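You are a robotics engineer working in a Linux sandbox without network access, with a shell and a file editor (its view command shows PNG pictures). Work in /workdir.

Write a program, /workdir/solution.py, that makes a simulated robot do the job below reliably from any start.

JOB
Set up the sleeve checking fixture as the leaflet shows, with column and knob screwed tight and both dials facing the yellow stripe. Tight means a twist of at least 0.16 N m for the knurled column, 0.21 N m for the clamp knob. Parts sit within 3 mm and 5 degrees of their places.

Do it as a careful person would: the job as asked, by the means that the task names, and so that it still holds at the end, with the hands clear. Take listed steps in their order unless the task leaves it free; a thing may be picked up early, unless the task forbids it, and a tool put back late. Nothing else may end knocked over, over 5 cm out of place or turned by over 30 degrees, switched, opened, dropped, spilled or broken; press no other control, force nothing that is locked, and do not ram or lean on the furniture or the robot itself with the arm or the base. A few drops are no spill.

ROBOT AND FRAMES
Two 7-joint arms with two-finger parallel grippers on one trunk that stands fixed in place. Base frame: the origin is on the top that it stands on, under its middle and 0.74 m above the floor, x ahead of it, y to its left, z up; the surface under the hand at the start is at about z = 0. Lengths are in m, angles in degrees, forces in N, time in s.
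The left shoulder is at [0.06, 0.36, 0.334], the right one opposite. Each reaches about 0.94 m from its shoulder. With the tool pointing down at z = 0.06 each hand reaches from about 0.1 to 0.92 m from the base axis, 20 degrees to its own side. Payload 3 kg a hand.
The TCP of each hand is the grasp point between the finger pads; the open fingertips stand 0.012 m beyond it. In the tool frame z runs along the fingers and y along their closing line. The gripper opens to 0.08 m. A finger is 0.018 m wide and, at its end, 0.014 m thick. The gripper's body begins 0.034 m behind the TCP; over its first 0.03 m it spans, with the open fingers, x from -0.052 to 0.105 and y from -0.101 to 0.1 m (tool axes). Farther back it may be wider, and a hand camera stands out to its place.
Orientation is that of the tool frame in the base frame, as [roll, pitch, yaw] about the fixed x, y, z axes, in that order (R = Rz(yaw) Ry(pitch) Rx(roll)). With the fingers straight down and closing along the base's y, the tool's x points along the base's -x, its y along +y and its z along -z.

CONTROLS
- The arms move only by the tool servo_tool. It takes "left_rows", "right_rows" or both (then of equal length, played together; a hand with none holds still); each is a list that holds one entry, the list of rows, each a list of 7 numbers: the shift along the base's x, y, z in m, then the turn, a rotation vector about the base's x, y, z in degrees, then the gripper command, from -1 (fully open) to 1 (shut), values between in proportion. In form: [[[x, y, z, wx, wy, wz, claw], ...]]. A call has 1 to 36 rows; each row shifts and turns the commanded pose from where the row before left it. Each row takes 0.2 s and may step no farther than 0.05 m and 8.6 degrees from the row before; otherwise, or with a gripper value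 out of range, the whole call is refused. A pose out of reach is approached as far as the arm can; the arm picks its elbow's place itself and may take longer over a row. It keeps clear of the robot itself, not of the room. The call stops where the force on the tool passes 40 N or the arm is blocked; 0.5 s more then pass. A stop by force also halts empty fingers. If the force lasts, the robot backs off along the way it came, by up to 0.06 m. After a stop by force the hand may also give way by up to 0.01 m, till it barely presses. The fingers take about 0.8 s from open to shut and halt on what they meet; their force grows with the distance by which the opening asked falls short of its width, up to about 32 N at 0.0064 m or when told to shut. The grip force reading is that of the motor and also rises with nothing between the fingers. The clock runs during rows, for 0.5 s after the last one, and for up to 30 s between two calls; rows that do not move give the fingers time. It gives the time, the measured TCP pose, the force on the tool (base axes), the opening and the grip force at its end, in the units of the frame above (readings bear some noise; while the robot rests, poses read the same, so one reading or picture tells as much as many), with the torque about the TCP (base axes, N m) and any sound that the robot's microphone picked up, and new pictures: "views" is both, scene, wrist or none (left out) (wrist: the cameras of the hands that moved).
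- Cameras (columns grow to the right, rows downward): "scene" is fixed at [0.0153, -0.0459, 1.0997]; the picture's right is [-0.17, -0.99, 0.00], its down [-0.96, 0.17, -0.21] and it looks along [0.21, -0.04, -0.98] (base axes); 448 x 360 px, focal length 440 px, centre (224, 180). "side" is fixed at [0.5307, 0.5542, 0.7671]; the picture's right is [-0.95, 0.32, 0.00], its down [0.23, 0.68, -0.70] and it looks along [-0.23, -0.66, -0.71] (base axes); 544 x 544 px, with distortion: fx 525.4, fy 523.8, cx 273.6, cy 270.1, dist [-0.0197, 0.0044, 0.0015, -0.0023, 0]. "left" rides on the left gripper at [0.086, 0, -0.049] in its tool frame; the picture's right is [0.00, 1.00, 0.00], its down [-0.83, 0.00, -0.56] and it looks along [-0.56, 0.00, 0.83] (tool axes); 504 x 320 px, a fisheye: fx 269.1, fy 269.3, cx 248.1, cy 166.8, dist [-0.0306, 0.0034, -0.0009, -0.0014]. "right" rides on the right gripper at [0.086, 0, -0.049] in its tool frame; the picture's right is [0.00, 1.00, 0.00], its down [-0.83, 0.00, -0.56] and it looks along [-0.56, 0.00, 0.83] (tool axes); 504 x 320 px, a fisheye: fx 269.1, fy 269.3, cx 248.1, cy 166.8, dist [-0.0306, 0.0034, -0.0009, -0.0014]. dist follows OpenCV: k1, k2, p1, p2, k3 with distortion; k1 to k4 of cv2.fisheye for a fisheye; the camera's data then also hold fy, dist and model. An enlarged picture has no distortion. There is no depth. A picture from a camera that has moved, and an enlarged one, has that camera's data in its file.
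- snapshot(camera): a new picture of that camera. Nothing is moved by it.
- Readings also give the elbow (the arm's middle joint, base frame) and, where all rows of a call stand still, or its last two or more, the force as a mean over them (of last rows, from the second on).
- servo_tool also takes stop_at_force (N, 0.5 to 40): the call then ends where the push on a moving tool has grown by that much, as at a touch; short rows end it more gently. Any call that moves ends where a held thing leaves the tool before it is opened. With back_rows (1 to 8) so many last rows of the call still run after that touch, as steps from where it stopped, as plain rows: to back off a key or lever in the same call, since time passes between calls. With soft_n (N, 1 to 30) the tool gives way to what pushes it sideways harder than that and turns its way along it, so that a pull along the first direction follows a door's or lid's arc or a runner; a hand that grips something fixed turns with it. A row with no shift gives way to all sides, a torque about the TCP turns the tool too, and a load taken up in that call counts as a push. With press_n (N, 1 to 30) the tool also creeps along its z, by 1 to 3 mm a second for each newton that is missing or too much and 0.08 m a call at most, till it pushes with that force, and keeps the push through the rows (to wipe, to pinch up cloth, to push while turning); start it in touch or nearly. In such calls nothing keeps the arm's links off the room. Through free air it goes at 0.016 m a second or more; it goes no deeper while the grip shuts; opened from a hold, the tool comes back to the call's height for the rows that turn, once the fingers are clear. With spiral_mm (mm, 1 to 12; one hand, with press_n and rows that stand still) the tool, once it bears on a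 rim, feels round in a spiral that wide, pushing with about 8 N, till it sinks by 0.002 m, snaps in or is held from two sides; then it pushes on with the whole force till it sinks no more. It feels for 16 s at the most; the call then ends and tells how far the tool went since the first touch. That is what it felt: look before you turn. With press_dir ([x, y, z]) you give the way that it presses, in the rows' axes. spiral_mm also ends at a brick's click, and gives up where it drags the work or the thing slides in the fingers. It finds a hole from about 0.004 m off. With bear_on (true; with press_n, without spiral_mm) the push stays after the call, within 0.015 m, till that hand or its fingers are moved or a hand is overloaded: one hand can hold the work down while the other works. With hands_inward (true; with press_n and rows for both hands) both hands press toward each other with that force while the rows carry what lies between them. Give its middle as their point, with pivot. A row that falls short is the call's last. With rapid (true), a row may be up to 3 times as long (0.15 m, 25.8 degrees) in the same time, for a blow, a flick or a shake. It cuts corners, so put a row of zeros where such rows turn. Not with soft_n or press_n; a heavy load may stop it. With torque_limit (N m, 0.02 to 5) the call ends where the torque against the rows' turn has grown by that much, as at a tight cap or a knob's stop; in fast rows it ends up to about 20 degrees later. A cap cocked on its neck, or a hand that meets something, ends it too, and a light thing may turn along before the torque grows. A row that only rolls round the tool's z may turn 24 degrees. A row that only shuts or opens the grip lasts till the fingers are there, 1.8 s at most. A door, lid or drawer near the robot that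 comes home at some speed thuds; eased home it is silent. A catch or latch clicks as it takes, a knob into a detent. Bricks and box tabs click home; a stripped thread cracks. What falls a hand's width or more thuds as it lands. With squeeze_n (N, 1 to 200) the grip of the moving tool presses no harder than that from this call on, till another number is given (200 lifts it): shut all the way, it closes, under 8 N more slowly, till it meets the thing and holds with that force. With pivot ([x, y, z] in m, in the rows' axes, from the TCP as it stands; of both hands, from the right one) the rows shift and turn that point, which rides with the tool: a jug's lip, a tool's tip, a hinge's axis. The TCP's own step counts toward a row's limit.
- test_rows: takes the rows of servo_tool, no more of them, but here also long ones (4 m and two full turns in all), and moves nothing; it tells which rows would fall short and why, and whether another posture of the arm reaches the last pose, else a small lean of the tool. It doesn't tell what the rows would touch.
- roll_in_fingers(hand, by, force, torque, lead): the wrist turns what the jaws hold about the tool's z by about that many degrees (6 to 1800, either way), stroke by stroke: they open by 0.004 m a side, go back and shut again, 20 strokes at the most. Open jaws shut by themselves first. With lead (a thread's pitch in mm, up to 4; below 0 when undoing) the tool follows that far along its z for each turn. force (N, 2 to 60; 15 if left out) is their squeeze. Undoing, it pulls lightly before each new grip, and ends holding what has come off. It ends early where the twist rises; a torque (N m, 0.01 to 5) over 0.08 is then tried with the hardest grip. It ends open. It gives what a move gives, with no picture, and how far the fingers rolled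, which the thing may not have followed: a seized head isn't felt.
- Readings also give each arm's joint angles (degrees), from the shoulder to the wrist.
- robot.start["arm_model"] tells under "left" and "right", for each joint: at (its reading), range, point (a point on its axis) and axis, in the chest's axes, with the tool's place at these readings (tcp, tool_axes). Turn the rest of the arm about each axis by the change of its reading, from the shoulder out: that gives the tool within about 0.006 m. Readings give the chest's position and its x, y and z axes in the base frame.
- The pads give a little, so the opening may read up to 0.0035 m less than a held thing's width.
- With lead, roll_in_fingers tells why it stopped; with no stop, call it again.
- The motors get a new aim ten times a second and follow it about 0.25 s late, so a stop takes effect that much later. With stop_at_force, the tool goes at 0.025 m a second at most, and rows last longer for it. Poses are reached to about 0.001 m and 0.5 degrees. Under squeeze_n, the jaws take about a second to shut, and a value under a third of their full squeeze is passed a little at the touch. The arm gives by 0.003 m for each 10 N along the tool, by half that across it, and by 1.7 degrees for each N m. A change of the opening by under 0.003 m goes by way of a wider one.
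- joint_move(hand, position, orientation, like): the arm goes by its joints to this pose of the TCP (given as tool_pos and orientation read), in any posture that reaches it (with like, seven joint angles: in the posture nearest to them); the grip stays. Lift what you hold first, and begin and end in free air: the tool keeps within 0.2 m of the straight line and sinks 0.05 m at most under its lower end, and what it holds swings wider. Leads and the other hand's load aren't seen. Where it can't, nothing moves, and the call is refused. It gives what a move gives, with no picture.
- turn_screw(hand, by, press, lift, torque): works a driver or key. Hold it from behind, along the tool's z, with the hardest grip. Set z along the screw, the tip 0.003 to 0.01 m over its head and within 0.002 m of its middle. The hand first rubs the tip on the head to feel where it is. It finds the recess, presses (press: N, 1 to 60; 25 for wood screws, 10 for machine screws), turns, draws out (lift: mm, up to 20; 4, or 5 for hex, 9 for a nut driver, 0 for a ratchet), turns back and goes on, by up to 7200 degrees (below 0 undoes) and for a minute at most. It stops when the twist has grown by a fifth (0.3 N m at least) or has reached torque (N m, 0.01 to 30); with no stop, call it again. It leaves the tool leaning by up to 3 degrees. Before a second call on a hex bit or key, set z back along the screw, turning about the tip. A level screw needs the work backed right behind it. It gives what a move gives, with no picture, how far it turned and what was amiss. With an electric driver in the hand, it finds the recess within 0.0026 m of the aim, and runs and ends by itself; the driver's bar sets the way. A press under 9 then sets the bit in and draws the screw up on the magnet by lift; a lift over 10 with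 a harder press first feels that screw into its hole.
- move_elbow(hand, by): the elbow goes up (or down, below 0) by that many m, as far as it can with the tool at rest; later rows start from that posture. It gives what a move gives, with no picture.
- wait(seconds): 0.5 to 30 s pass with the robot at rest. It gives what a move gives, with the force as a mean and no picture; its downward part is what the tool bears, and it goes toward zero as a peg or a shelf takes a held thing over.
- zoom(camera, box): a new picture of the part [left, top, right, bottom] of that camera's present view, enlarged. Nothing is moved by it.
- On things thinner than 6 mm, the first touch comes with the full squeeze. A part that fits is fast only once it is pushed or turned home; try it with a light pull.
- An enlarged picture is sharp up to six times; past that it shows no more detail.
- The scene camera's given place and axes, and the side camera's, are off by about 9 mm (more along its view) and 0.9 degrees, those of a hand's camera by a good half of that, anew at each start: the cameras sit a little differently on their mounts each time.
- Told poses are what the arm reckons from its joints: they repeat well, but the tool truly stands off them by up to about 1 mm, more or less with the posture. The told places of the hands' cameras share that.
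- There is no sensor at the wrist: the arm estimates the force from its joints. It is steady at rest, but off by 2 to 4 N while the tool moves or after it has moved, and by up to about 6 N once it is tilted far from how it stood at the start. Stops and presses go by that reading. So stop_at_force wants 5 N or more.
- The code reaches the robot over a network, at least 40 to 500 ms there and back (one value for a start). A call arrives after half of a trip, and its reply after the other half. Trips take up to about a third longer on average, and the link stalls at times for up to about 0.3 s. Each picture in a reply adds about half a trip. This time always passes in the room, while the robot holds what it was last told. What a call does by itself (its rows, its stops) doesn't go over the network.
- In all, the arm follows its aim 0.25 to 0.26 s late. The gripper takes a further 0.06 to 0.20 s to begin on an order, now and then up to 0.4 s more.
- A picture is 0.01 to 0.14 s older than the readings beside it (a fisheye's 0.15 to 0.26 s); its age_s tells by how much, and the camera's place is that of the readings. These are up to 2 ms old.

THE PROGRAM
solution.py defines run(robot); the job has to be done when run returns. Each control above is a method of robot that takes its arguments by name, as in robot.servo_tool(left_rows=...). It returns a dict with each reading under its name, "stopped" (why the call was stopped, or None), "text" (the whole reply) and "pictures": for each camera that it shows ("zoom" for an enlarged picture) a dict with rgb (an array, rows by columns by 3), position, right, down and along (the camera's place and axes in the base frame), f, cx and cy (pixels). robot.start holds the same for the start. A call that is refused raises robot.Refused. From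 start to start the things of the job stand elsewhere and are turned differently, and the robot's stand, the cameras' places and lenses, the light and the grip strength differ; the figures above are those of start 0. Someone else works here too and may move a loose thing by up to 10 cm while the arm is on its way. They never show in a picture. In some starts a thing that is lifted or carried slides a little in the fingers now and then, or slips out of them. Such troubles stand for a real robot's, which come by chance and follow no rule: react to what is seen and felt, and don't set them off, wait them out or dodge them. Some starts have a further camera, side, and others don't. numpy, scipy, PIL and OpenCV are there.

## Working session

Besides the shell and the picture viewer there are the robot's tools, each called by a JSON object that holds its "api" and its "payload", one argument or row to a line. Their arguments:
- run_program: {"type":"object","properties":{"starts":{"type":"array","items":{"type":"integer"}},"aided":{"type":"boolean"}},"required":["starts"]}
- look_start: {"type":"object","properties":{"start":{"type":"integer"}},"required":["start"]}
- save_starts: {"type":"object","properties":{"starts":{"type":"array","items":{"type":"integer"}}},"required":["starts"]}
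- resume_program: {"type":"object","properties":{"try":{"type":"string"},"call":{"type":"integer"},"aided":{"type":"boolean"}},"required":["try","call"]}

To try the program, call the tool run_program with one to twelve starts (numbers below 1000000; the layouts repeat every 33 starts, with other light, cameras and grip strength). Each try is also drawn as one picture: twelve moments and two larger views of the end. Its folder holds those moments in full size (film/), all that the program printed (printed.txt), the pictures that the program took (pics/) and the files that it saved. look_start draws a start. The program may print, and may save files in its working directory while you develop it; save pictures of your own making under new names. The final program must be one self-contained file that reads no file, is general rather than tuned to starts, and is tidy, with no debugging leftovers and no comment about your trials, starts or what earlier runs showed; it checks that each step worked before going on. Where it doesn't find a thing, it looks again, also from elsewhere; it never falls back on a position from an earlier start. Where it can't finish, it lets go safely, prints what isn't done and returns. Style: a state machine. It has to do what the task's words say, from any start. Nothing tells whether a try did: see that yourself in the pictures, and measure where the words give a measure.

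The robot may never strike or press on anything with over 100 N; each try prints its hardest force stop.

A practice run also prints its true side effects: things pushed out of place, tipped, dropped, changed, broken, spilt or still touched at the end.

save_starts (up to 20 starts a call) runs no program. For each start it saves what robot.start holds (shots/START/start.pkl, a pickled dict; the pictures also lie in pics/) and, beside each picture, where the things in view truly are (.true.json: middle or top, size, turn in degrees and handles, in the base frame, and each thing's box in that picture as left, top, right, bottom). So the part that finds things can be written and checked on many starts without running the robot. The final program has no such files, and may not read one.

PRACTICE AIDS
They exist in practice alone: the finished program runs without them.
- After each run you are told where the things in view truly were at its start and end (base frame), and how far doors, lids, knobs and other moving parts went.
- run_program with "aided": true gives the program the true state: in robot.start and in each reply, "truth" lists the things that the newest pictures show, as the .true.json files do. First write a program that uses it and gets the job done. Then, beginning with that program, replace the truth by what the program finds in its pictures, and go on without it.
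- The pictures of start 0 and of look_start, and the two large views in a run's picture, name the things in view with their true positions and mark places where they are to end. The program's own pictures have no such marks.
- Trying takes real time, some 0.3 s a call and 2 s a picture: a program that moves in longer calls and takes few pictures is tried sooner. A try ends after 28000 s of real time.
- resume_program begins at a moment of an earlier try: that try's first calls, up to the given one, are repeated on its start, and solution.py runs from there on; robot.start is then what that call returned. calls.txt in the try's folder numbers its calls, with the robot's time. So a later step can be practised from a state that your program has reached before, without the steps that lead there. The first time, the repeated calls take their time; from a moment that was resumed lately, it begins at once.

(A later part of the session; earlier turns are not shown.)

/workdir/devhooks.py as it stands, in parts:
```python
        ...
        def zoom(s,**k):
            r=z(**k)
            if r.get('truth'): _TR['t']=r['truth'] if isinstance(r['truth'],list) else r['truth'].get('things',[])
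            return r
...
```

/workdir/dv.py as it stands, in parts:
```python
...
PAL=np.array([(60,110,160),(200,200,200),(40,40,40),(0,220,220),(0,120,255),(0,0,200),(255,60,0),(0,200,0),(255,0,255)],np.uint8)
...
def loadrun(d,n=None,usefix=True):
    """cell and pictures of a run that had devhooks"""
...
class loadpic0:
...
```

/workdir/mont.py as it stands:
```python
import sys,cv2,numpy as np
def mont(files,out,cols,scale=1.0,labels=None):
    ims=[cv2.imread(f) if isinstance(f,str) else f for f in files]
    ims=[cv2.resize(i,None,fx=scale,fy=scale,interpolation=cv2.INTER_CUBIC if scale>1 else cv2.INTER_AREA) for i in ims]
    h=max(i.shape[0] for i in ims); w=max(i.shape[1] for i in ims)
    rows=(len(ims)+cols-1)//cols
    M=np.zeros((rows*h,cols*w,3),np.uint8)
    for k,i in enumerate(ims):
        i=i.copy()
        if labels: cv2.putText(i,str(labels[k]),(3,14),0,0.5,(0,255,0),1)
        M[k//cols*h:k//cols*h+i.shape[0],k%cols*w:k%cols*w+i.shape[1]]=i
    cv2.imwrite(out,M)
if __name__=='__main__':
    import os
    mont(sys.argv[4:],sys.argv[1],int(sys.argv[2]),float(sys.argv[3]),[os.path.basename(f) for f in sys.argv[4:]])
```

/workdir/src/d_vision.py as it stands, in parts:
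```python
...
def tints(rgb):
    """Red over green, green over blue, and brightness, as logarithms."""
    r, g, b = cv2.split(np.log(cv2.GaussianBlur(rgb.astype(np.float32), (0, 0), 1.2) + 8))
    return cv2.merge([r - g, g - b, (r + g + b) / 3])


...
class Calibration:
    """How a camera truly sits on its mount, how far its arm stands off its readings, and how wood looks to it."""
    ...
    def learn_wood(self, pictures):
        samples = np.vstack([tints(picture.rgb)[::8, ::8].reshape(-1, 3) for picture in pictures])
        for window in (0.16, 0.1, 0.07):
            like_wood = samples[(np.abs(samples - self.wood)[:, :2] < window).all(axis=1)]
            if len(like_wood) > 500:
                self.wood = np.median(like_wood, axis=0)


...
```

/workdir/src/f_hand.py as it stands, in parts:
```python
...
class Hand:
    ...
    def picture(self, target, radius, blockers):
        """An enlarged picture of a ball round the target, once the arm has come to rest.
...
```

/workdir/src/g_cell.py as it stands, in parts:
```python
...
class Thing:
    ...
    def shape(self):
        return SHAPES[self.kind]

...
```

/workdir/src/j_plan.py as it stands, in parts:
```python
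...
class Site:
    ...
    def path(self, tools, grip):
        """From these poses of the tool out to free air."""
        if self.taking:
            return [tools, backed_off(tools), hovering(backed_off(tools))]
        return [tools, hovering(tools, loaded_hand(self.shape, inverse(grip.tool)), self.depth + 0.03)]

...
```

View /workdir/runs/041_start169/film.png

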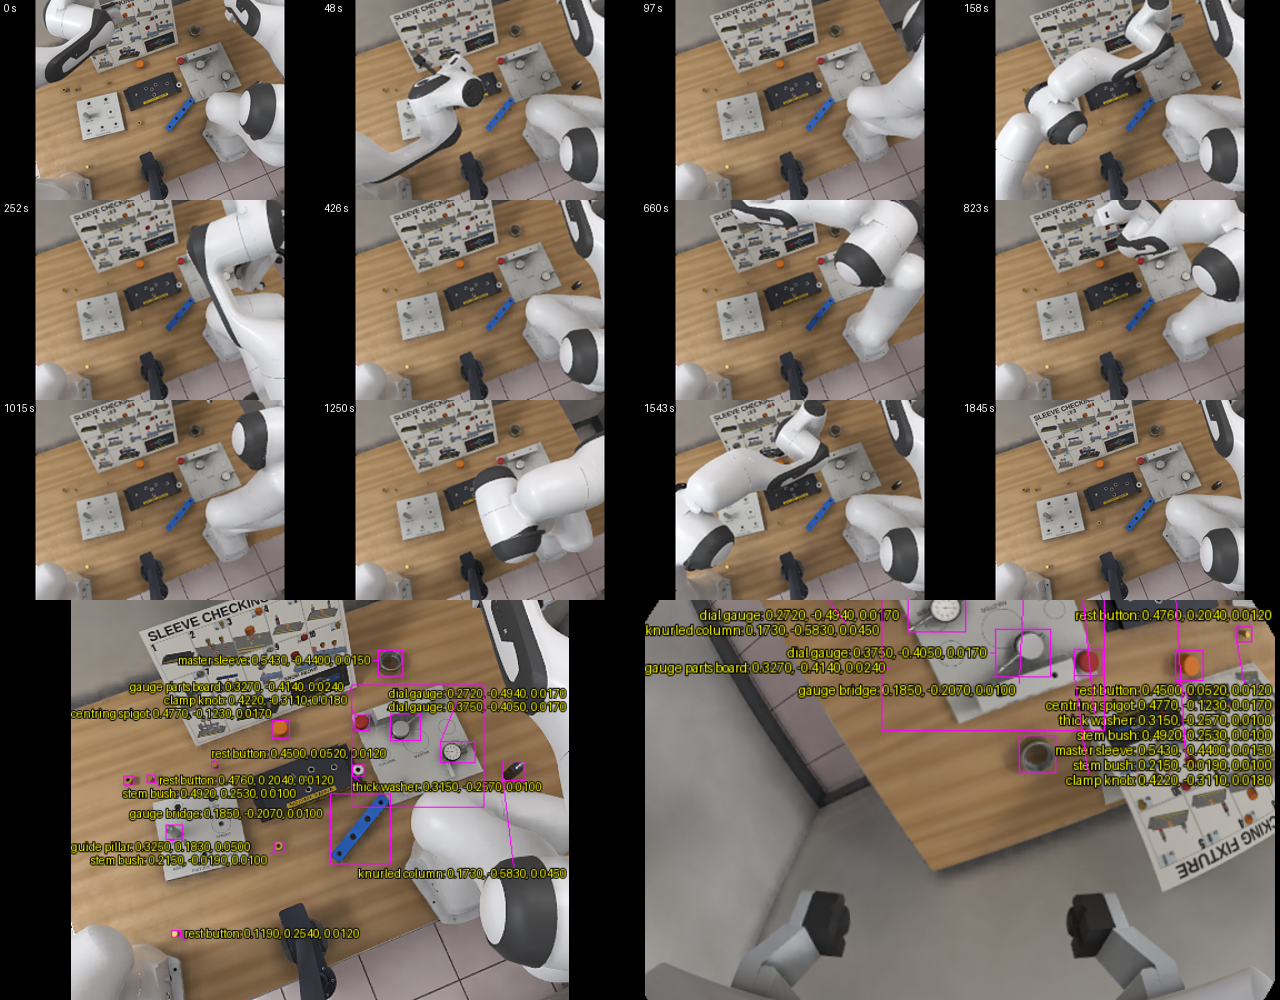

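```bash
cd /workdir; cat src/i_survey.py; cat dv.py | head -80
```

```text
# ---------------------------------------------------------------- looking over the table

def sweep_spots(round_number):
    """Spots that cover the table row by row; each round takes other ones."""
    xs, ys = ((0.13, 0.33, 0.53), np.linspace(0.6, -0.6, 7)) if round_number % 2 == 0 else (
        (0.05, 0.23, 0.43, 0.6), np.linspace(-0.7, 0.7, 8))
    return [np.array([x, y, 0.01]) for row, y in enumerate(ys) for x in xs[::1 - 2 * (row % 2)]]


def overview(cell, spot, round_number=0):
    return cell.look(spot, 0.145, 0.42 - 0.04 * min(round_number, 2), ((86, 70, 55), (68, 82, 55))[round_number > 0])


def views_of_base(cell, hand, base):
    """Groups of pictures of the base: one with only the wrist turning between them, the others single."""
    top = apply(base.pose, BASE_TOP * MM * Z)
    q, strain = hand.arm.postures(pose(top + 0.13 * Z, TOOL_DOWN) @ SPINS[::4])
    rolled, singles = [], []
    for roll in np.linspace(hand.arm.low[6] + 0.5, hand.arm.high[6] - 0.5, 4):
        with suppress(Setback):
            cell.travel(hand, np.r_[q.reshape(-1, 7)[strain.argmin(), :6], roll])
            rolled.append(cell.picture(hand, top, 0.1))
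    for span, elevations in ((0.25, (86, 75)), (0.4, (55, 65)), (0.3, (35, 45))):
        singles += filter(None, [cell.look(top, 0.11, span, elevations, singles, base, [hand])])
    return [rolled, *zip(singles)]


def find_furnishings(cell, pictures):
    """Adds the boards and the leaflet that the pictures show and that aren't known yet."""
    for kind in ("parts board", "pin block", "leaflet"):
        if not cell.of_kind(kind):
            cell.things += filter(None, [find_large(kind, pictures, cell, 5 * MM)])
    for picture in pictures:
        cell.explain(picture)


def guesses_from(picture, thing, cell):
    """Poses near the thing's believed place that one picture suggests, at several distances from the camera."""
    for place, poses in sites(thing.kind, picture, cell):
        if distance(place[:2], thing.middle[:2]) < max(thing.shape.radius, 0.025):
            T = best_fit(thing.kind, poses, [picture], cell.solids())[0]
            ray = unit(apply(T, thing.shape.middle) - picture.eye)
            yield from (*poses, *(shifted(T, depth * MM * ray) for depth in range(-15, 16, 5)))


def examine(cell, thing):
    """Looks at a part from close by and from two sides or more. It is kept, in its true pose, only if it is there."""
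    shape, pictures, best = thing.shape, [], (thing.pose, 0.0, [])
    guesses = [*shaken(thing.pose, shape, 6), thing.pose @ flipped(thing.kind)]
    before = thing.middle  #dev
    cell.forget(thing)
    while len(pictures) < 4 and (not best[2] or 0.8 * FAINT_FIT < best[1] < FAIR_FIT):
        picture = cell.look(thing.middle, shape.radius + 0.035, 0.25 + shape.radius / 2, (56, 70, 45, 84), pictures)
        if picture is None:
            break
        guesses += guesses_from(picture, thing, cell)
        for pair in ((other, picture) for other in pictures if distance(other.eye, picture.eye) > 0.05):
            best = max(best, (*best_fit(thing.kind, guesses, pair, cell.solids(), 250), pair), key=lambda fit: fit[1])
        pictures.append(picture)
    thing.pose, thing.score, pair = best
    log('  examine', thing.kind, round(thing.score, 2), before.round(3), '->', thing.middle.round(4), 'tilt', round(angle(thing.pose[:3, 2], Z)), [p.n for p in pictures], [p.n for p in pair], overlaps(thing, cell), TRUTH(thing))  #dev
    if thing.score < GOOD_FIT or overlaps(thing, cell) or apply(thing.pose, shape.skin)[:, 2].min() < -5 * MM:
        return False
    thing.pose = settled(thing, pair, cell)
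    cell.things.append(thing)
    for other in sorted(cell.of_kind(thing.kind), key=lambda each: each.score)[:-COUNTS[thing.kind]]:
        if other.doubtful and other is not thing:
            cell.forget(other)
    return True


def missing_kinds(cell):
    return [kind for kind, count in COUNTS.items() if sum(not thing.doubtful for thing in cell.of_kind(kind)) < count]


def find_parts(cell, pictures, kinds):
    """Adds the missing parts that the pictures show and a close look bears out."""
    doubted = []
    for thing in sorted((each for kind in kinds for each in candidates(kind, pictures, cell)),
                        key=lambda each: -each.score):
        if thing.kind not in missing_kinds(cell) or overlaps(thing, cell):
            continue
        log(' candidate', thing.kind, round(thing.score, 2), thing.middle.round(3), TRUTH(thing))  #dev
        like = [place for kind, place in doubted if kind == thing.kind]
        if len(like) < 4 and all(distance(place, thing.middle) > 0.02 for place in like):
            place = thing.middle
            if not examine(cell, thing):
                doubted.append((thing.kind, place))


def survey(cell):
    """Finds the base, tunes both cameras on it, and finds all else that lies in plain view."""
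    pictures = []
    for round_number in range(2):
        pictures += filter(None, (overview(cell, spot, round_number) for spot in sweep_spots(round_number)))
        for hand in cell.hands:
            hand.calibration.learn_wood([picture for picture in pictures if picture.calibration is hand.calibration])
        base = find_large("base", pictures, cell, 20 * MM)
        if base:
            break
    else:
        raise Setback("the fixture's base was not found")
    cell.things = [base]
    groups = [group for hand in sorted(cell.hands, key=cell.is_parked) for group in views_of_base(cell, hand, base)]
    if not calibrate([hand.calibration for hand in cell.hands], groups, base):
        raise Setback("the cameras' views of the base do not agree")
    cell.seats, cell.outline = seats_on(base), table_outline(pictures)
    find_furnishings(cell, pictures)
    log('large', [(t.kind, t.pose[:3, 3].round(4).tolist()) for t in cell.things])  #dev
    find_parts(cell, pictures, COUNTS)
    for kind in missing_kinds(cell):
        search(cell, kind, None, 1)
    return base


def search(cell, kind, near, rounds=3):
    """Looks for the missing parts of a kind, first round this place or their board and then all over the table."""
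    for board in cell.of_kind("pin block" if kind in PIN_LENGTHS else "parts board")[:near is None]:
        near = board.middle
    for round_number in range(1, rounds + 1):
        spots = sweep_spots(round_number)
        if near is not None:
            near = near * [1, 1, 0] + 0.01 * Z
            spots = [near] + sorted(spots, key=lambda spot: distance(spot, near))
        for spot in spots:
            if kind not in missing_kinds(cell):
                return
            pictures = [overview(cell, spot, round_number)] if cell.on_table(spot, -0.08) else []
            if any(pictures):
                find_furnishings(cell, pictures)
                find_parts(cell, pictures, missing_kinds(cell))
# offline helpers
import glob,json,os,sys,pickle,time
exec(''.join(open(f).read() for f in sorted(glob.glob('/workdir/src/*.py'))))
from mont import mont
log=print
def TRUTH(t): return ''
def CLOCK(j): return ''
def loadpic(f,cal=None,blockers=()):
    c=json.load(open(f[:-3]+'json')); c['rgb']=cv2.imread(f)[...,::-1].copy()
    if cal is None: cal=Calibration()
    if isinstance(cal,np.ndarray): cal=Calibration(cal)
    return Picture(c,cal,blockers)
def overlay(pic,items,scale=1.0,edges=False,blockers=(),text=None):
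    im=cv2.resize(pic.rgb[...,::-1].copy(),None,fx=scale,fy=scale,interpolation=cv2.INTER_CUBIC)
    if edges:
        for u,cl in zip(pic.edges,pic.claimed[1:]):
            x,y=np.rint((u+0.5)*scale-0.5).astype(int)
            if 0<=x<im.shape[1] and 0<=y<im.shape[0]: im[y,x]=(0,0,255) if cl else (255,255,0)
    for shape,T in items:
        f=Fit(shape,[T],[pic],blockers); p,d,w=f.edges_in(0,5000); W,away,_,_=f.match(0,p,d); u=pic.project(W)[0][0]
        for ui,wi,ri in zip(u,w[0],away[0]):
            x,y=np.rint((ui+0.5)*scale-0.5).astype(int)
            if wi>0: cv2.rectangle(im,(x,y),(x+(scale>1.4),y+(scale>1.4)),(0,255,0) if ri<0.3*MM+f.pixel_size(0)[0,0] else (255,0,255),-1)
    if text: cv2.putText(im,text,(3,32),0,0.5,(0,255,255),1)
    return im
PAL=np.array([(60,110,160),(200,200,200),(40,40,40),(0,220,220),(0,120,255),(0,0,200),(255,60,0),(0,200,0),(255,0,255)],np.uint8)
class Stub:
    def __init__(s,k): s.start=pickle.load(open(f'/workdir/shots/{k%33}/start.pkl','rb'))
def loadrun(d,n=None,usefix=True):
    """cell and pictures of a run that had devhooks"""
    k=int(d.split('start')[1]); c=Cell(Stub(k)); L=pickle.load(open(d+'/piclog.pkl','rb')); fs=sorted(glob.glob(d+'/pics/*zoom.png'),key=lambda f:int(os.path.basename(f).split('_')[0])); pics=[]
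    H={h.name:h for h in c.hands}
    for i,(f,l) in enumerate(zip(fs,L)):
        if usefix: H[l['hand']].calibration.mount_fix=l['fix']; H[l['hand']].calibration.offset=l.get('offset',np.zeros(3))
        if n is not None and (i>=n if isinstance(n,int) else i not in n): continue
        c.hands[0].readings.update(l['readings']); p=loadpic(f,H[l['hand']].calibration,[s for h in c.hands for s in h.solids()]); p.hand=l['hand']; p.n=i; p.target=l['target']; p.tool=H[l['hand']].tool; pics.append(p)
    for h in c.hands:
        own=[loadpic0(f) for f,l in zip(fs[:21],L) if l['hand']==h.name]
        if own: h.calibration.learn_wood(own)
    return c,pics
class loadpic0:
    def __init__(s,f): s.rgb=cv2.imread(f)[...,::-1]
NAMES={'rest button':'button','centring spigot':'spigot','guide pillar':'pillar','master sleeve':'sleeve','gauge bridge':'bridge','thick washer':'washer','stem bush':'bush','dial gauge':'dial','knurled column':'column','clamp knob':'knob','fixture leaflet':'leaflet','gauge parts board':'parts board','pin block':'pin block'}
def truth(k):
    S={}
    for f in glob.glob(f'/workdir/shots/{k%33}/pics/*.true.json'):
        for t in json.load(open(f))['things']: S[(t['name'],tuple(t['centre']))]=dict(t,kind=NAMES[t['name']])
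    return list(S.values())

def tilt(t): return angle(t.pose[:3,2],Z)
def report(c,k):
    tr=truth(k); bad=0
    for t in tr:
        if t['kind'] not in COUNTS: continue
        m=[(distance(x.middle,t['centre']),x) for x in c.of_kind(t['kind'])]
        d,x=min(m,key=lambda v:v[0]) if m else (9,None)
        if d>0.004 or abs(tilt(x)-t['tilt'])>6 and abs(180-tilt(x)-t['tilt'])>6 or (tilt(x)>150 and t['kind'] not in('bridge','washer')): print('   ',t['kind'],t['centre'],t['tilt'],'MISSING' if d>0.03 else f'err {((x.middle-t["centre"])*1e3).round(1)} tilt {tilt(x):.0f}')
    for x in c.things:
        if x.kind in COUNTS and not any(t['kind']==x.kind and distance(x.middle,t['centre'])<0.03 for t in tr): print('    FALSE',x.kind,x.middle.round(3),round(x.score,2))

def state(d,n=-1):
    """job with the things as believed at picture n of a run"""
    k=int(d.split('start')[1]); L=pickle.load(open(d+'/piclog.pkl','rb')); l=L[n]; j=Job(Stub(k)); c=j.cell; c.outline=l['outline']
    c.things=[Thing(a,b.copy(),0.7,fitted=f) for a,b,f,h in l['things']]; j.base=c.of_kind('base')[0]; c.seats=seats_on(j.base)
    for h in c.hands: h.readings[h.name+'_joint angles']=np.degrees(c.parking[h])
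    return j,c

def show(d,ns,kind,T,out='/workdir/tmp/o.png',scale=1.0,refine=True,cols=True):
    c,pics=loadrun(d,ns); j,cc=state(d,ns[0]); bl=[s for t in cc.things if distance(t.middle,apply(T,SHAPES[kind].middle))>0.012 for s in t.solids()]
    for p in pics: cc.explain(p)
    f=Fit(SHAPES[kind],shaken(T,SHAPES[kind]),pics,bl,samples=300)
    if refine: f.refine(2,1,.5)
    f.keep(1); print(kind,'edge',f.edge_scores(),'colour',f.colour_scores().round(2),f.middles(f.poses)[0].round(4),'tilt',round(angle(f.poses[0][:3,2],Z)))
    ims=[overlay(p,[(SHAPES[kind],f.as_seen(k)[0])],scale,edges=not cols,blockers=bl) for k,p in enumerate(pics)]
    rows=[np.hstack(ims)]+([np.hstack([cv2.resize(PAL[p.colours],None,fx=scale,fy=scale,interpolation=0) for p in pics])] if cols else [])
    cv2.imwrite(out,np.vstack(rows)); return f,pics

def surveyed(d):
    k=int(d.split('start')[1]); things,outline=pickle.load(open(d+'/things.pkl','rb')); j=Job(Stub(k)); c=j.cell; c.outline=outline
    c.things=[Thing(a,b,0.7) for a,b in things]; j.base=c.of_kind('base')[0]; c.seats=seats_on(j.base)
```

```bash
cd /workdir; cat src/d_vision.py
```

```text
# ---------------------------------------------------------------- pictures

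DIRECTIONS = 8
VIEW_ERROR = 1.0 * MM
WOOD, PALE, DARK, BRASS, ORANGE, RED, BLUE, GREEN, GLARE = range(9)
COLOURS = {"light": [PALE, WOOD], "dark": [DARK], "grey": [PALE, DARK], "shiny": [PALE, DARK, WOOD], "brass": [BRASS],
           "orange": [ORANGE], "red": [RED], "blue": [BLUE], "green": [GREEN]}


def camera_pose(data):
    return pose(data["position"], axes(data["along"], data["right"]))


def tints(rgb):
    """Red over green, green over blue, and brightness, as logarithms."""
    r, g, b = cv2.split(np.log(cv2.GaussianBlur(rgb.astype(np.float32), (0, 0), 1.2) + 8))
    return cv2.merge([r - g, g - b, (r + g + b) / 3])


@dataclass
class Calibration:
    """How a camera truly sits on its mount, how far its arm stands off its readings, and how wood looks to it."""
    mount_fix: np.ndarray = field(default_factory=lambda: np.eye(4))
    offset: np.ndarray = field(default_factory=lambda: np.zeros(3))
    wood: np.ndarray = field(default_factory=lambda: np.array([0.28, 0.35, 4.7]))

    def learn_wood(self, pictures):
        samples = np.vstack([tints(picture.rgb)[::8, ::8].reshape(-1, 3) for picture in pictures])
        for window in (0.16, 0.1, 0.07):
            like_wood = samples[(np.abs(samples - self.wood)[:, :2] < window).all(axis=1)]
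            if len(like_wood) > 500:
                self.wood = np.median(like_wood, axis=0)


class Picture:
    """An enlarged picture of a hand camera. Its blockers are the parts of the robot at that moment."""

    def __init__(self, data, calibration, blockers=()):
        self.rgb = np.asarray(data["rgb"])
        self.f, self.centre = data["f"], np.array([data["cx"], data["cy"]]) - 0.5
        self.size = np.array(self.rgb.shape[1::-1])
        self.told, self.calibration = camera_pose(data), calibration
        self.blockers = [solid for solid in blockers if solid.gap(self.told[:3, 3]) > 20 * MM]
        self.correction, self.doubt = np.zeros(3), VIEW_ERROR
        self.find_edges()

    @property
    def camera(self):
        return shifted(self.told @ self.calibration.mount_fix, self.calibration.offset + self.correction)

    @property
    def eye(self):
        return self.camera[:3, 3]

    @cached_property
    def colours(self):
        """The colour class of each pixel, judged against the wood."""
        u, v, light = cv2.split(tints(self.rgb) - self.calibration.wood.astype(np.float32))
        rules = [((u < -0.5) & (v < -0.55), BLUE), ((u > 0.28) & (v < 0.2), RED), ((u < -0.33) & (v > -0.17), GREEN),
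                 ((v > 0.16) & (u - 0.2 * v > 0.11), ORANGE), (v - np.maximum(u, -0.1) > 0.15, BRASS),
                 (self.rgb.max(axis=2) > 250, GLARE), ((u + v > -0.24) & (light > -0.8), WOOD), (light < -0.25, DARK)]
        return np.select(*zip(*rules), PALE).astype(np.uint8)

    def project(self, points):
        """Pixels and depths of points."""
        camera = self.camera
        p = (points - camera[:3, 3]) @ camera[:3, :3]
        depth = np.maximum(p[..., 2], 1e-3)
        return self.f * p[..., :2] / depth[..., None] + self.centre, depth

    def inside(self, pixels, border=3):
        column, row = pixels[..., 0], pixels[..., 1]
        return (column >= border) & (row >= border) & (column < self.size[0] - border) & (row < self.size[1] - border)

    def index(self, pixels):
        at = np.clip(np.rint(pixels), 0, self.size - 1).astype(int)
        return at[..., 1], at[..., 0]

    def on_level(self, pixels, height):
        """Where the rays through these pixels meet a level plane."""
        flat = (np.asarray(pixels, float) - self.centre) / self.f
        rays = np.concatenate([flat, np.ones_like(flat[..., :1])], axis=-1) @ self.camera[:3, :3].T
        return self.eye + rays * ((height - self.eye[2]) / np.minimum(rays[..., 2:], -0.05))

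    def shows(self, points, blockers=()):
        """Which points lie in the picture with nothing in front of them."""
        shown = self.inside(self.project(points)[0])
        if shown.any():
            near = points[shown]
            centre = near.mean(axis=0)
            radius = np.linalg.norm(near - centre, axis=1).max()
            hidden = np.zeros(len(near), bool)
            for solid in in_the_way([*self.blockers, *blockers], centre, radius, self.eye):
                hidden |= solid.conceals(near, self.eye)
            shown[shown] = ~hidden
        return shown

    def find_edges(self):
        """Finds thin edges and tables, for each pixel and direction, the nearest of them."""
        r, g, b = cv2.split(cv2.GaussianBlur(self.rgb.astype(np.float32), (0, 0), 1.1))
        channels = cv2.merge([(r + g + b) / 3, 1.3 * (r - g), g - b])
        light = cv2.GaussianBlur(channels[..., 0], (0, 0), 7) + 25
        dx, dy = (cv2.Sobel(channels, cv2.CV_32F, i, 1 - i, scale=1 / 8) for i in (1, 0))
        xx, yy, xy = (dx * dx).sum(axis=2), (dy * dy).sum(axis=2), (dx * dy).sum(axis=2)
        across = 0.5 * np.arctan2(2 * xy, xx - yy)
        strength = np.sqrt((xx + yy + np.hypot(xx - yy, 2 * xy)) / 2) / light
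        cols, rows = np.meshgrid(*(np.arange(n, dtype=np.float32) for n in self.size))
        c, s = np.cos(across), np.sin(across)
        before, after = (cv2.remap(strength, cols + k * c, rows + k * s, cv2.INTER_LINEAR) for k in (-1, 1))
        ridge = (strength >= before) & (strength > after) & (strength > max(0.009, 3.2 * np.median(strength)))
        _, labels, stats, _ = cv2.connectedComponentsWithStats(ridge.astype(np.uint8))
        ridge &= stats[labels, cv2.CC_STAT_AREA] >= 5
        offset = 0.5 * (before - after)[ridge] / (before + after - 2 * strength)[ridge]
        self.edge_normals = np.column_stack([c[ridge], s[ridge]])
        self.edges = np.column_stack([cols[ridge], rows[ridge]]) + offset[:, None] * self.edge_normals
        self.edge_table = np.vstack([[-1e4, -1e4], self.edges])
        self.claimed = np.zeros(len(self.edge_table), bool)
        self.nearest = np.zeros((DIRECTIONS, *ridge.shape), np.uint16)
        for k in range(DIRECTIONS):
            alike = ridge & (np.cos(2 * (across - k * np.pi / DIRECTIONS)) > 0.68)
            if alike.any():
                _, labels = cv2.distanceTransformWithLabels((~alike).astype(np.uint8), cv2.DIST_L2, 3,
                                                            labelType=cv2.DIST_LABEL_PIXEL)
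                self.nearest[k] = np.r_[0, np.flatnonzero(alike[ridge]) + 1][labels]

    def claim(self, shape, T):
        """Marks the edges that this thing accounts for, so that they aren't taken for a loose part."""
        if self.inside(self.project(apply(T, shape.points))[0]).sum() < 20:
            return
        fit = Fit(shape, [T], [self], spread=FIXED, samples=400).refine(2, 1)
        points, directions, weight = (values[0] for values in fit.edges_in(0, len(shape.points)))
        lines = np.zeros(self.rgb.shape[:2], np.uint8)
        ends = points[weight > 0, None] + 1.7 * MM * directions[weight > 0, None] * [[-1], [1]]
        pixels, depth = self.project(apply(fit.as_seen(0)[0], ends))
        if len(pixels):
            cv2.polylines(lines, np.rint(pixels).astype(np.int32), False, 1, int(2 + MM * self.f / depth.mean()))
            self.claimed[1:] |= lines[self.index(self.edges)] > 0

    def match(self, points, directions, loose):
        """For model edges, in m: how far the nearest like edge is, its offset across, and that offset's direction."""
        R = self.camera[:3, :3]
        pixels, depth = self.project(points)
        flat = (pixels - self.centre) / self.f
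        d = directions @ R
        normal = unit((d[..., :2] - flat * d[..., 2:])[..., ::-1] * [-1, 1])
        k = np.rint(np.arctan2(normal[..., 1], normal[..., 0]) * DIRECTIONS / np.pi).astype(int) % DIRECTIONS
        nearest = self.nearest[(k, *self.index(pixels))]
        miss = self.edge_table[nearest * ~(loose & self.claimed[nearest])] - pixels
        across = dot(miss, normal)
        away = np.maximum(np.abs(across), np.sqrt(dot(miss, miss)) - 0.7)
        slope = np.concatenate([normal, -dot(normal, flat)[..., None]], axis=-1)
        return away * np.maximum(depth, 0.06) / self.f, across * depth / self.f, slope @ R.T


def in_the_way(solids, centre, radius, eye):
    """The solids that may come between the eye and a ball."""
    if not solids:
        return []
    line = np.linspace(centre, eye, 16)
    reach = np.linspace(radius, 0, 16) + distance(centre, eye) / 30
    middles = np.array([solid.pose[:3, 3] for solid in solids])
    sizes = np.linalg.norm([solid.half for solid in solids], axis=1)
    close = (np.linalg.norm(middles[:, None] - line, axis=2) < reach + sizes[:, None]).any(axis=1)
    return [solid for solid, near in zip(solids, close) if near and (solid.gap(line) < reach).any()]


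# ---------------------------------------------------------------- fitting shapes to pictures

EDGE_ERROR = 0.14 * MM
FREE = (20, 20, 8, 30, 30, 30)
LEVEL = (20, 20, 0.02, 0.01, 0.01, 30)
FIXED = (0.02, 0.02, 0.02, 0.01, 0.01, 0.01)
FAINT_FIT, GOOD_FIT, FAIR_FIT, CLEAR_FIT = 0.3, 0.4, 0.48, 0.6


class Fit:
    """Draws many guesses of a shape's pose onto the pictures' edges at once.

    spread tells how far the truth may lie from a guess, in mm and degrees along and about the axes
    of frame. Each picture may be off as a whole by a little; that shift is fitted too.
    """

    colour_credit = 0.2

    def __init__(self, shape, guesses, pictures, blockers=(), spread=FREE, frame=np.eye(3), samples=120):
        self.shape, self.pictures, self.blockers, self.samples = shape, list(pictures), list(blockers), samples
        self.guesses = np.array(guesses)
        self.poses = self.guesses.copy()
        self.shifts = np.zeros((len(self.poses), len(self.pictures), 3))
        spread = np.r_[np.multiply(spread[:3], MM), np.radians(spread[3:])]
        both = np.kron(np.eye(2), frame)
        self.trust = both @ np.diag(spread ** -2.0) @ both.T

    def middles(self, poses):
        return poses[:, :3, :3] @ self.shape.middle + poses[:, :3, 3]

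    def as_seen(self, k):
        poses = self.poses.copy()
        poses[:, :3, 3] += self.shifts[:, k]
        return poses

    def local_eye(self, k):
        return np.einsum("hji,hj->hi", self.poses[:, :3, :3], self.pictures[k].eye - self.poses[:, :3, 3])

    def edges_in(self, k, count):
        """Edge samples that picture k should show of each pose, and their weights; all of them would sum to 1."""
        shape, eye = self.shape, self.local_eye(k)
        one, other = (eye @ n.T > dot(shape.points, n) for n in (shape.one, shape.other))
        weight = np.where(one != other, 1.0, one * shape.crease)
        chosen = np.argsort(weight == 0, axis=1, kind="stable")[:, :min(count, (weight > 0).sum(axis=1).max() + 1)]
        weight, points = np.take_along_axis(weight, chosen, axis=1), shape.points[chosen]
        weight[shape.hides_own(points, eye[:, None])] = 0
        weight /= weight.sum(axis=1, keepdims=True) + 1e-9
        return points, shape.directions[chosen], weight * self.pictures[k].shows(apply_all(self.as_seen(k), points),
                                                                                 self.blockers)

    def match(self, k, points, directions):
        world = apply_all(self.as_seen(k), points)
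        return world, *self.pictures[k].match(world, apply_all(self.poses, directions, False), self.shape.loose)

    def pixel_size(self, k):
        return np.linalg.norm(self.middles(self.poses) - self.pictures[k].eye, axis=1)[:, None] / self.pictures[k].f

    def refine(self, *reaches):
        """reaches are the distances in mm over which edges pull, stage by stage."""
        for reach in reaches:
            samples = [self.edges_in(k, self.samples) for k in range(len(self.pictures))]
            for _ in range(3):
                self.step(samples, reach * MM)
        return self

    def step(self, samples, reach):
        middles = self.middles(self.poses)
        back = np.hstack([self.middles(self.guesses) - middles,
                          rotation_vector(self.guesses[:, :3, :3] @ self.poses[:, :3, :3].transpose(0, 2, 1))])
        damping = np.diag(np.r_[np.ones(3), np.full(3, self.shape.radius ** 2)]) * 0.3 / reach ** 2
        A, b = np.tile(self.trust + damping, (len(middles), 1, 1)), back @ self.trust
        eliminated = []
        for k, (points, directions, weight) in enumerate(samples):
            world, away, across, slope = self.match(k, points, directions)
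            J = np.concatenate([slope, np.cross(world - middles[:, None], slope)], axis=-1)
            weight = weight / (1 + away ** 2 / (reach ** 2 + self.pixel_size(k) ** 2)) ** 2 / EDGE_ERROR ** 2
            H = (J * weight[..., None]).transpose(0, 2, 1) @ J
            g = np.einsum("hnk,hn->hk", J, weight * across)
            firmness = self.pictures[k].doubt ** -2
            give = np.linalg.inv(H[:, :3, :3] + firmness * np.eye(3))
            own = (give @ (g[:, :3] - firmness * self.shifts[:, k])[..., None])[..., 0]
            A += H - H[:, :, :3] @ give @ H[:, :3]
            b += g - (H[:, :, :3] @ own[..., None])[..., 0]
            eliminated.append((own, give @ H[:, :3]))
        step = np.linalg.solve(A, b[..., None])
        for k, (own, coupling) in enumerate(eliminated):
            self.shifts[:, k] += own - (coupling @ step)[..., 0]
        self.poses[:, :3, :3] = Rotation.from_rotvec(step[:, 3:, 0]).as_matrix() @ self.poses[:, :3, :3]
        self.poses[:, :3, 3] = middles + step[:, :3, 0] - self.poses[:, :3, :3] @ self.shape.middle

    def edge_scores(self, slack=2.5 * MM):
        """For each pose: the share of its visible edges that is found, and how many whole views that rests on."""
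        found, seen = np.zeros((2, len(self.poses)))
        for k in range(len(self.pictures)):
            points, directions, weight = self.edges_in(k, 2 * self.samples)
            away = self.match(k, points, directions)[1]
            close = np.exp(-0.5 * away ** 2 / (self.pixel_size(k) ** 2 + (0.2 * MM) ** 2))
            found += (weight * close).sum(axis=1) / (1 + (np.linalg.norm(self.shifts[:, k], axis=1) / slack) ** 4)
            seen += weight.sum(axis=1)
        return found / (seen + 0.15), seen

    def colour_scores(self):
        """For each pose: the share of its visible faces that has the right colour."""
        right, seen = np.full((2, len(self.poses)), 1e-3)
        for k, picture in enumerate(self.pictures):
            eye = self.local_eye(k)[:, None]
            for colour, (points, normals) in self.shape.patches.items():
                facing = dot(unit(eye - points), normals)
                local = np.broadcast_to(points, (len(eye), *points.shape))
                world = apply_all(self.as_seen(k), local)
                classes = picture.colours[picture.index(picture.project(world)[0])]
                weight = facing * ((facing > 0.3) & ~self.shape.hides_own(local, eye) & (classes != GLARE)
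                                   & picture.shows(world, self.blockers))
                right += (weight * np.isin(classes, COLOURS[colour])).sum(axis=1)
                seen += weight.sum(axis=1)
        return right / seen

    def spine_scores(self):
        """For each pose: the share of its visible spine along which some edge runs."""
        found, seen = np.ones((2, len(self.poses)))
        points = np.tile(self.shape.spine, (len(self.poses), 1, 1))
        for k, picture in enumerate(self.pictures if points.size else ()):
            world, away, _, _ = self.match(k, points, np.broadcast_to(Z, points.shape))
            shown = picture.shows(world, self.blockers) & ~self.shape.hides_own(points, self.local_eye(k)[:, None])
            found += (shown & (away < 2.5 * MM)).sum(axis=1)
            seen += shown.sum(axis=1)
        return found / seen

    def scores(self, slack=2.5 * MM):
        """How well the pictures bear out each pose; one upside down or sunk into the table is less likely."""
        on_its_head = self.poses[:, 2, 2] < -0.7
        lowest = (self.poses[:, 2, :3] @ self.shape.points[:200].T).min(axis=1) + self.poses[:, 2, 3]
        return (self.edge_scores(slack)[0] * np.minimum(1.0, self.colour_credit + self.colour_scores())
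                * (0.7 + 0.3 * self.spine_scores()) * (1 - 0.1 * on_its_head)
                * np.interp(lowest, [-25 * MM, -8 * MM], [0.5, 1.0]))

    def keep(self, count, slack=2.5 * MM):
        """Keeps the best poses, best first."""
        self.score = self.scores(slack)
        best = np.argsort(-self.score)[:count]
        self.guesses, self.poses, self.shifts, self.score = (
            values[best] for values in (self.guesses, self.poses, self.shifts, self.score))
        return self


class CloseFit(Fit):
    """A fit of a thing whose place is already known; seen from close by, gloss may hide much of its colour."""
    colour_credit = 0.55
```

```bash
cd /workdir; export PYTHONPATH=.:$PYTHONPATH OMP_NUM_THREADS=1 OPENBLAS_NUM_THREADS=1
cat > tmp/w1.py <<'E'
from dv import *
d='runs/041_start169'
c,pics=loadrun(d,21,usefix=False)
for h in c.hands: print(h.name,h.calibration.wood)
ims=[]
for p in pics:
    print(p.n,p.hand,np.round(p.target,2),np.median(tints(p.rgb).reshape(-1,3),axis=0).round(2))
    a=cv2.resize(p.rgb[...,::-1],(210,210*p.rgb.shape[0]//p.rgb.shape[1])); b=cv2.resize(PAL[p.colours],a.shape[1::-1],interpolation=0)
    ims.append(np.vstack([cv2.resize(a,(180,150)),cv2.resize(b,(180,150),interpolation=0)]))
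cv2.imwrite('tmp/o.png',np.vstack([np.hstack(ims[i:i+7]) for i in (0,7,14)]))
E
python3 tmp/w1.py
```

```text
left [0.28 0.35 4.7 ]
right [0.26188612 0.33037663 4.5650063 ]
0 left [0.13 0.6  0.01] [-0.08 -0.06  5.17]
1 left [0.33 0.6  0.01] [-0.08 -0.06  5.22]
2 left [0.53 0.6  0.01] [-0.08 -0.06  5.19]
3 left [0.53 0.4  0.01] [0.05 0.25 4.89]
4 left [0.33 0.4  0.01] [0.05 0.25 4.87]
5 left [0.13 0.4  0.01] [-0.09 -0.05  5.31]
6 left [0.13 0.2  0.01] [0.07 0.25 4.77]
7 left [0.33 0.2  0.01] [0.05 0.23 4.88]
8 left [0.53 0.2  0.01] [0.07 0.25 4.75]
9 left [0.53 0.   0.01] [0.05 0.22 4.81]
10 left [0.33 0.   0.01] [0.06 0.24 4.63]
11 left [0.13 0.   0.01] [0.07 0.26 4.67]
12 right [ 0.13 -0.2   0.01] [0.25 0.32 4.59]
13 right [ 0.33 -0.2   0.01] [0.23 0.28 4.64]
14 right [ 0.53 -0.2   0.01] [0.07 0.07 4.62]
15 right [ 0.53 -0.4   0.01] [0.24 0.29 4.57]
16 right [ 0.33 -0.4   0.01] [0.05 0.05 4.66]
17 right [ 0.13 -0.4   0.01] [0.05 0.05 4.99]
18 right [ 0.13 -0.6   0.01] [0.26 0.33 4.49]
19 right [ 0.33 -0.6   0.01] [0.26 0.33 4.63]
20 right [ 0.53 -0.6   0.01] [0.26 0.33 4.54]
```

View /workdir/tmp/o.png

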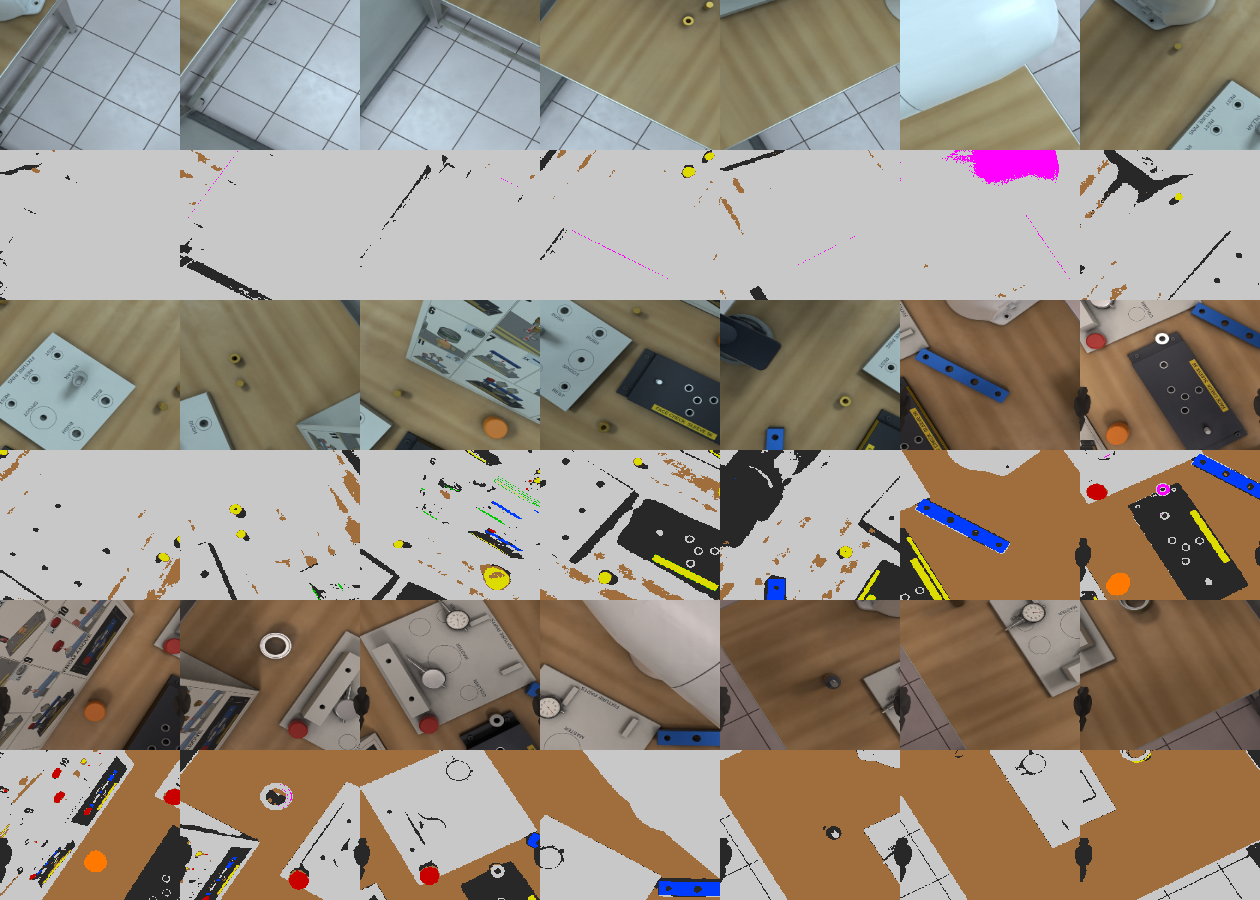

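```bash
cd /workdir; export PYTHONPATH=.:$PYTHONPATH OMP_NUM_THREADS=1 OPENBLAS_NUM_THREADS=1
cat > tmp/w2.py <<'E'
from dv import *
def new(pictures):
    samples = np.vstack([tints(picture.rgb)[::16, ::16].reshape(-1, 3) for picture in pictures])
    probes = samples[::len(samples) // 300]
    shares = np.array([(np.abs(samples - probe)[:, :2] < 0.05).all(axis=1).mean() for probe in probes])
    common = probes[shares > 0.3 * shares.max()]
    wood = common[common[:, :2].sum(axis=1).argmax()]
    for window in (0.1, 0.07, 0.07):
        wood = np.median(samples[(np.abs(samples - wood)[:, :2] < window).all(axis=1)], axis=0)
    sh=(np.abs(samples - wood)[:, :2] < 0.05).all(axis=1).mean()
    return wood, sh, shares.max()
W=[]
for d in sorted(glob.glob('runs/0[2-4]*_start*')):
    if not os.path.exists(d+'/piclog.pkl'): continue
    L=pickle.load(open(d+'/piclog.pkl','rb')); fs=sorted(glob.glob(d+'/pics/*zoom.png'),key=lambda f:int(os.path.basename(f).split('_')[0]))
    if len(L)<22 or len(fs)<22 or abs(L[0]['target'][1]-0.6)>0.01: continue
    for h in ('left','right'):
        own=[loadpic0(f) for f,l in zip(fs[:21],L) if l['hand']==h]
        if not own: print(d,h,'none'); continue
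        c=Calibration(); c.learn_wood(own); w,sh,mx=new(own); W.append([*w,sh,mx,len(own)])
        if np.abs(w-c.wood)[:2].max()>0.012: print(d,h,c.wood.round(2),w.round(2),round(sh,2),round(mx,2))
W=np.array(W); print(len(W)); print(W.min(0).round(2),W.max(0).round(2),W.mean(0).round(2),W.std(0).round(2), (W[:,3]/W[:,4]).min())
E
python3 tmp/w2.py
```

```text
runs/041_start169 left [0.28 0.35 4.7 ] [0.07 0.26 4.78] 0.48 0.48
198
[0.07 0.25 4.28 0.32 0.41 9.  ] [ 0.35  0.44  5.03  0.6   0.6  12.  ] [ 0.27  0.35  4.66  0.5   0.51 10.5 ] [0.03 0.04 0.15 0.07 0.05 1.5 ] 0.5578435043055036
```

```bash
cd /workdir; grep -n -i "force\|passed" runs/041_start174/trace.txt | grep -v "stop_at_force" | head; echo; grep -n "!!" runs/041_*/log.txt | cut -c1-200
```

```text
666:1663.9 left roll_in_fingers {'by': 720, 'force': 15, 'torque': 0.22399999999999998, 'lead': 1.5} -> [0.34, 0.146, 0.0854] [-179.7, -1.0, 59.6] F [-0.7, 0.1, 1.7] [-0.11, -0.22, 0.16] gap 0.0394 q [21.8, 2.3, 14.6, 164.0, -6.2, 14.2, -78.1] 
670:1720.4 left roll_in_fingers {'by': 720, 'force': 15, 'torque': 0.22399999999999998, 'lead': 1.5} -> [0.34, 0.1459, 0.082] [-179.9, -0.3, 58.9] F [-1.0, -0.4, 1.0] [0.01, -0.28, 0.02] gap 0.0396 q [14.6, 3.3, 21.3, 164.1, -6.7, 13.1, -78.7] 
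674:1761.0 left roll_in_fingers {'by': 720, 'force': 15, 'torque': 0.22399999999999998, 'lead': 0.44999999999999996} -> [0.3403, 0.1458, 0.0841] [-179.9, -0.2, 124.1] F [0.9, 1.0, 0.9] [-0.12, -0.04, 0.13] gap 0.0407 q [17.5, 2.7, 18.9, 164.1, -3.7, 13.6, -16.0] the twist at the wrist rose to the torque asked for
860:2176.4 right roll_in_fingers {'by': 720, 'force': 15, 'torque': 0.294, 'lead': 1.5} -> [0.3409, 0.1456, 0.1196] [-179.6, 0.5, -149.8] F [-0.3, -0.6, -2.6] [0.05, -0.02, -0.15] gap 0.0495 q [59.4, 23.2, 1.6, 121.5, -2.2, 35.1, 32.5] 
864:2234.6 right roll_in_fingers {'by': 720, 'force': 15, 'torque': 0.294, 'lead': 1.5} -> [0.3412, 0.1456, 0.1178] [179.8, -0.2, -150.1] F [0.1, -1.2, -1.8] [0.16, -0.1, -0.16] gap 0.0504 q [58.3, 23.5, 2.6, 121.2, -1.3, 35.3, 31.8] 
868:2292.8 right roll_in_fingers {'by': 720, 'force': 15, 'torque': 0.294, 'lead': 1.5} -> [0.3415, 0.1455, 0.1153] [179.7, -0.3, -150.8] F [-1.2, -1.8, -1.3] [0.33, -0.1, -0.15] gap 0.0502 q [58.8, 23.9, 2.1, 121.1, -0.8, 35.2, 32.1] 
872:2325.5 right roll_in_fingers {'by': 720, 'force': 15, 'torque': 0.294, 'lead': 0.44999999999999996} -> [0.341, 0.1461, 0.116] [-179.9, -0.3, -86.1] F [-0.5, -1.0, -1.8] [0.11, -0.15, -0.18] gap 0.0499 q [50.1, 24.3, 10.9, 120.9, -8.1, 35.7, -27.4] the twist at the wrist rose to the torque asked for
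901:2422.0 right roll_in_fingers {'by': 720, 'force': 15, 'torque': 0.294, 'lead': 0.44999999999999996} -> [0.3413, 0.1462, 0.1166] [180.0, -0.1, -108.5] F [-1.8, -1.3, -2.6] [0.18, -0.16, -0.13] gap 0.0499 q [49.7, 24.2, 11.2, 121.0, -7.8, 35.5, -5.3] the twist at the wrist rose to the torque asked for
1024:2686.3 right servo_tool {'squeeze_n': 200, 'sum': [0.0, 0.0, 0.0, 0.0, 0.0, 0.0], 'n': 1, 'claw': 1.0} -> [0.6022, -0.2489, 0.0185] [-179.5, 0.3, -108.7] F [-0.3, -2.5, -2.2] [0.28, -0.04, -0.11] gap 0.04 q [11.1, 33.8, 0.4, 124.4, -0.6, 21.3, -59.3] stopped in row 1 (right hand): the force on the tool passed its limit at 40 N (the readings are from after the stop); the commanded pose is now the measured one

runs/041_start169/log.txt:11:   !! SURVEY the cameras' views of the base do not agree
runs/041_start179/log.txt:103:   !! TAKE the spigot slipped out of the fingers
runs/041_start179/log.txt:159:   !! TAKE the column slipped out of the fingers
runs/041_start191/log.txt:268:   !! CARRY the bush slipped out of the fingers
runs/041_start192/log.txt:205:   !! CARRY the washer slipped out of the fingers
```

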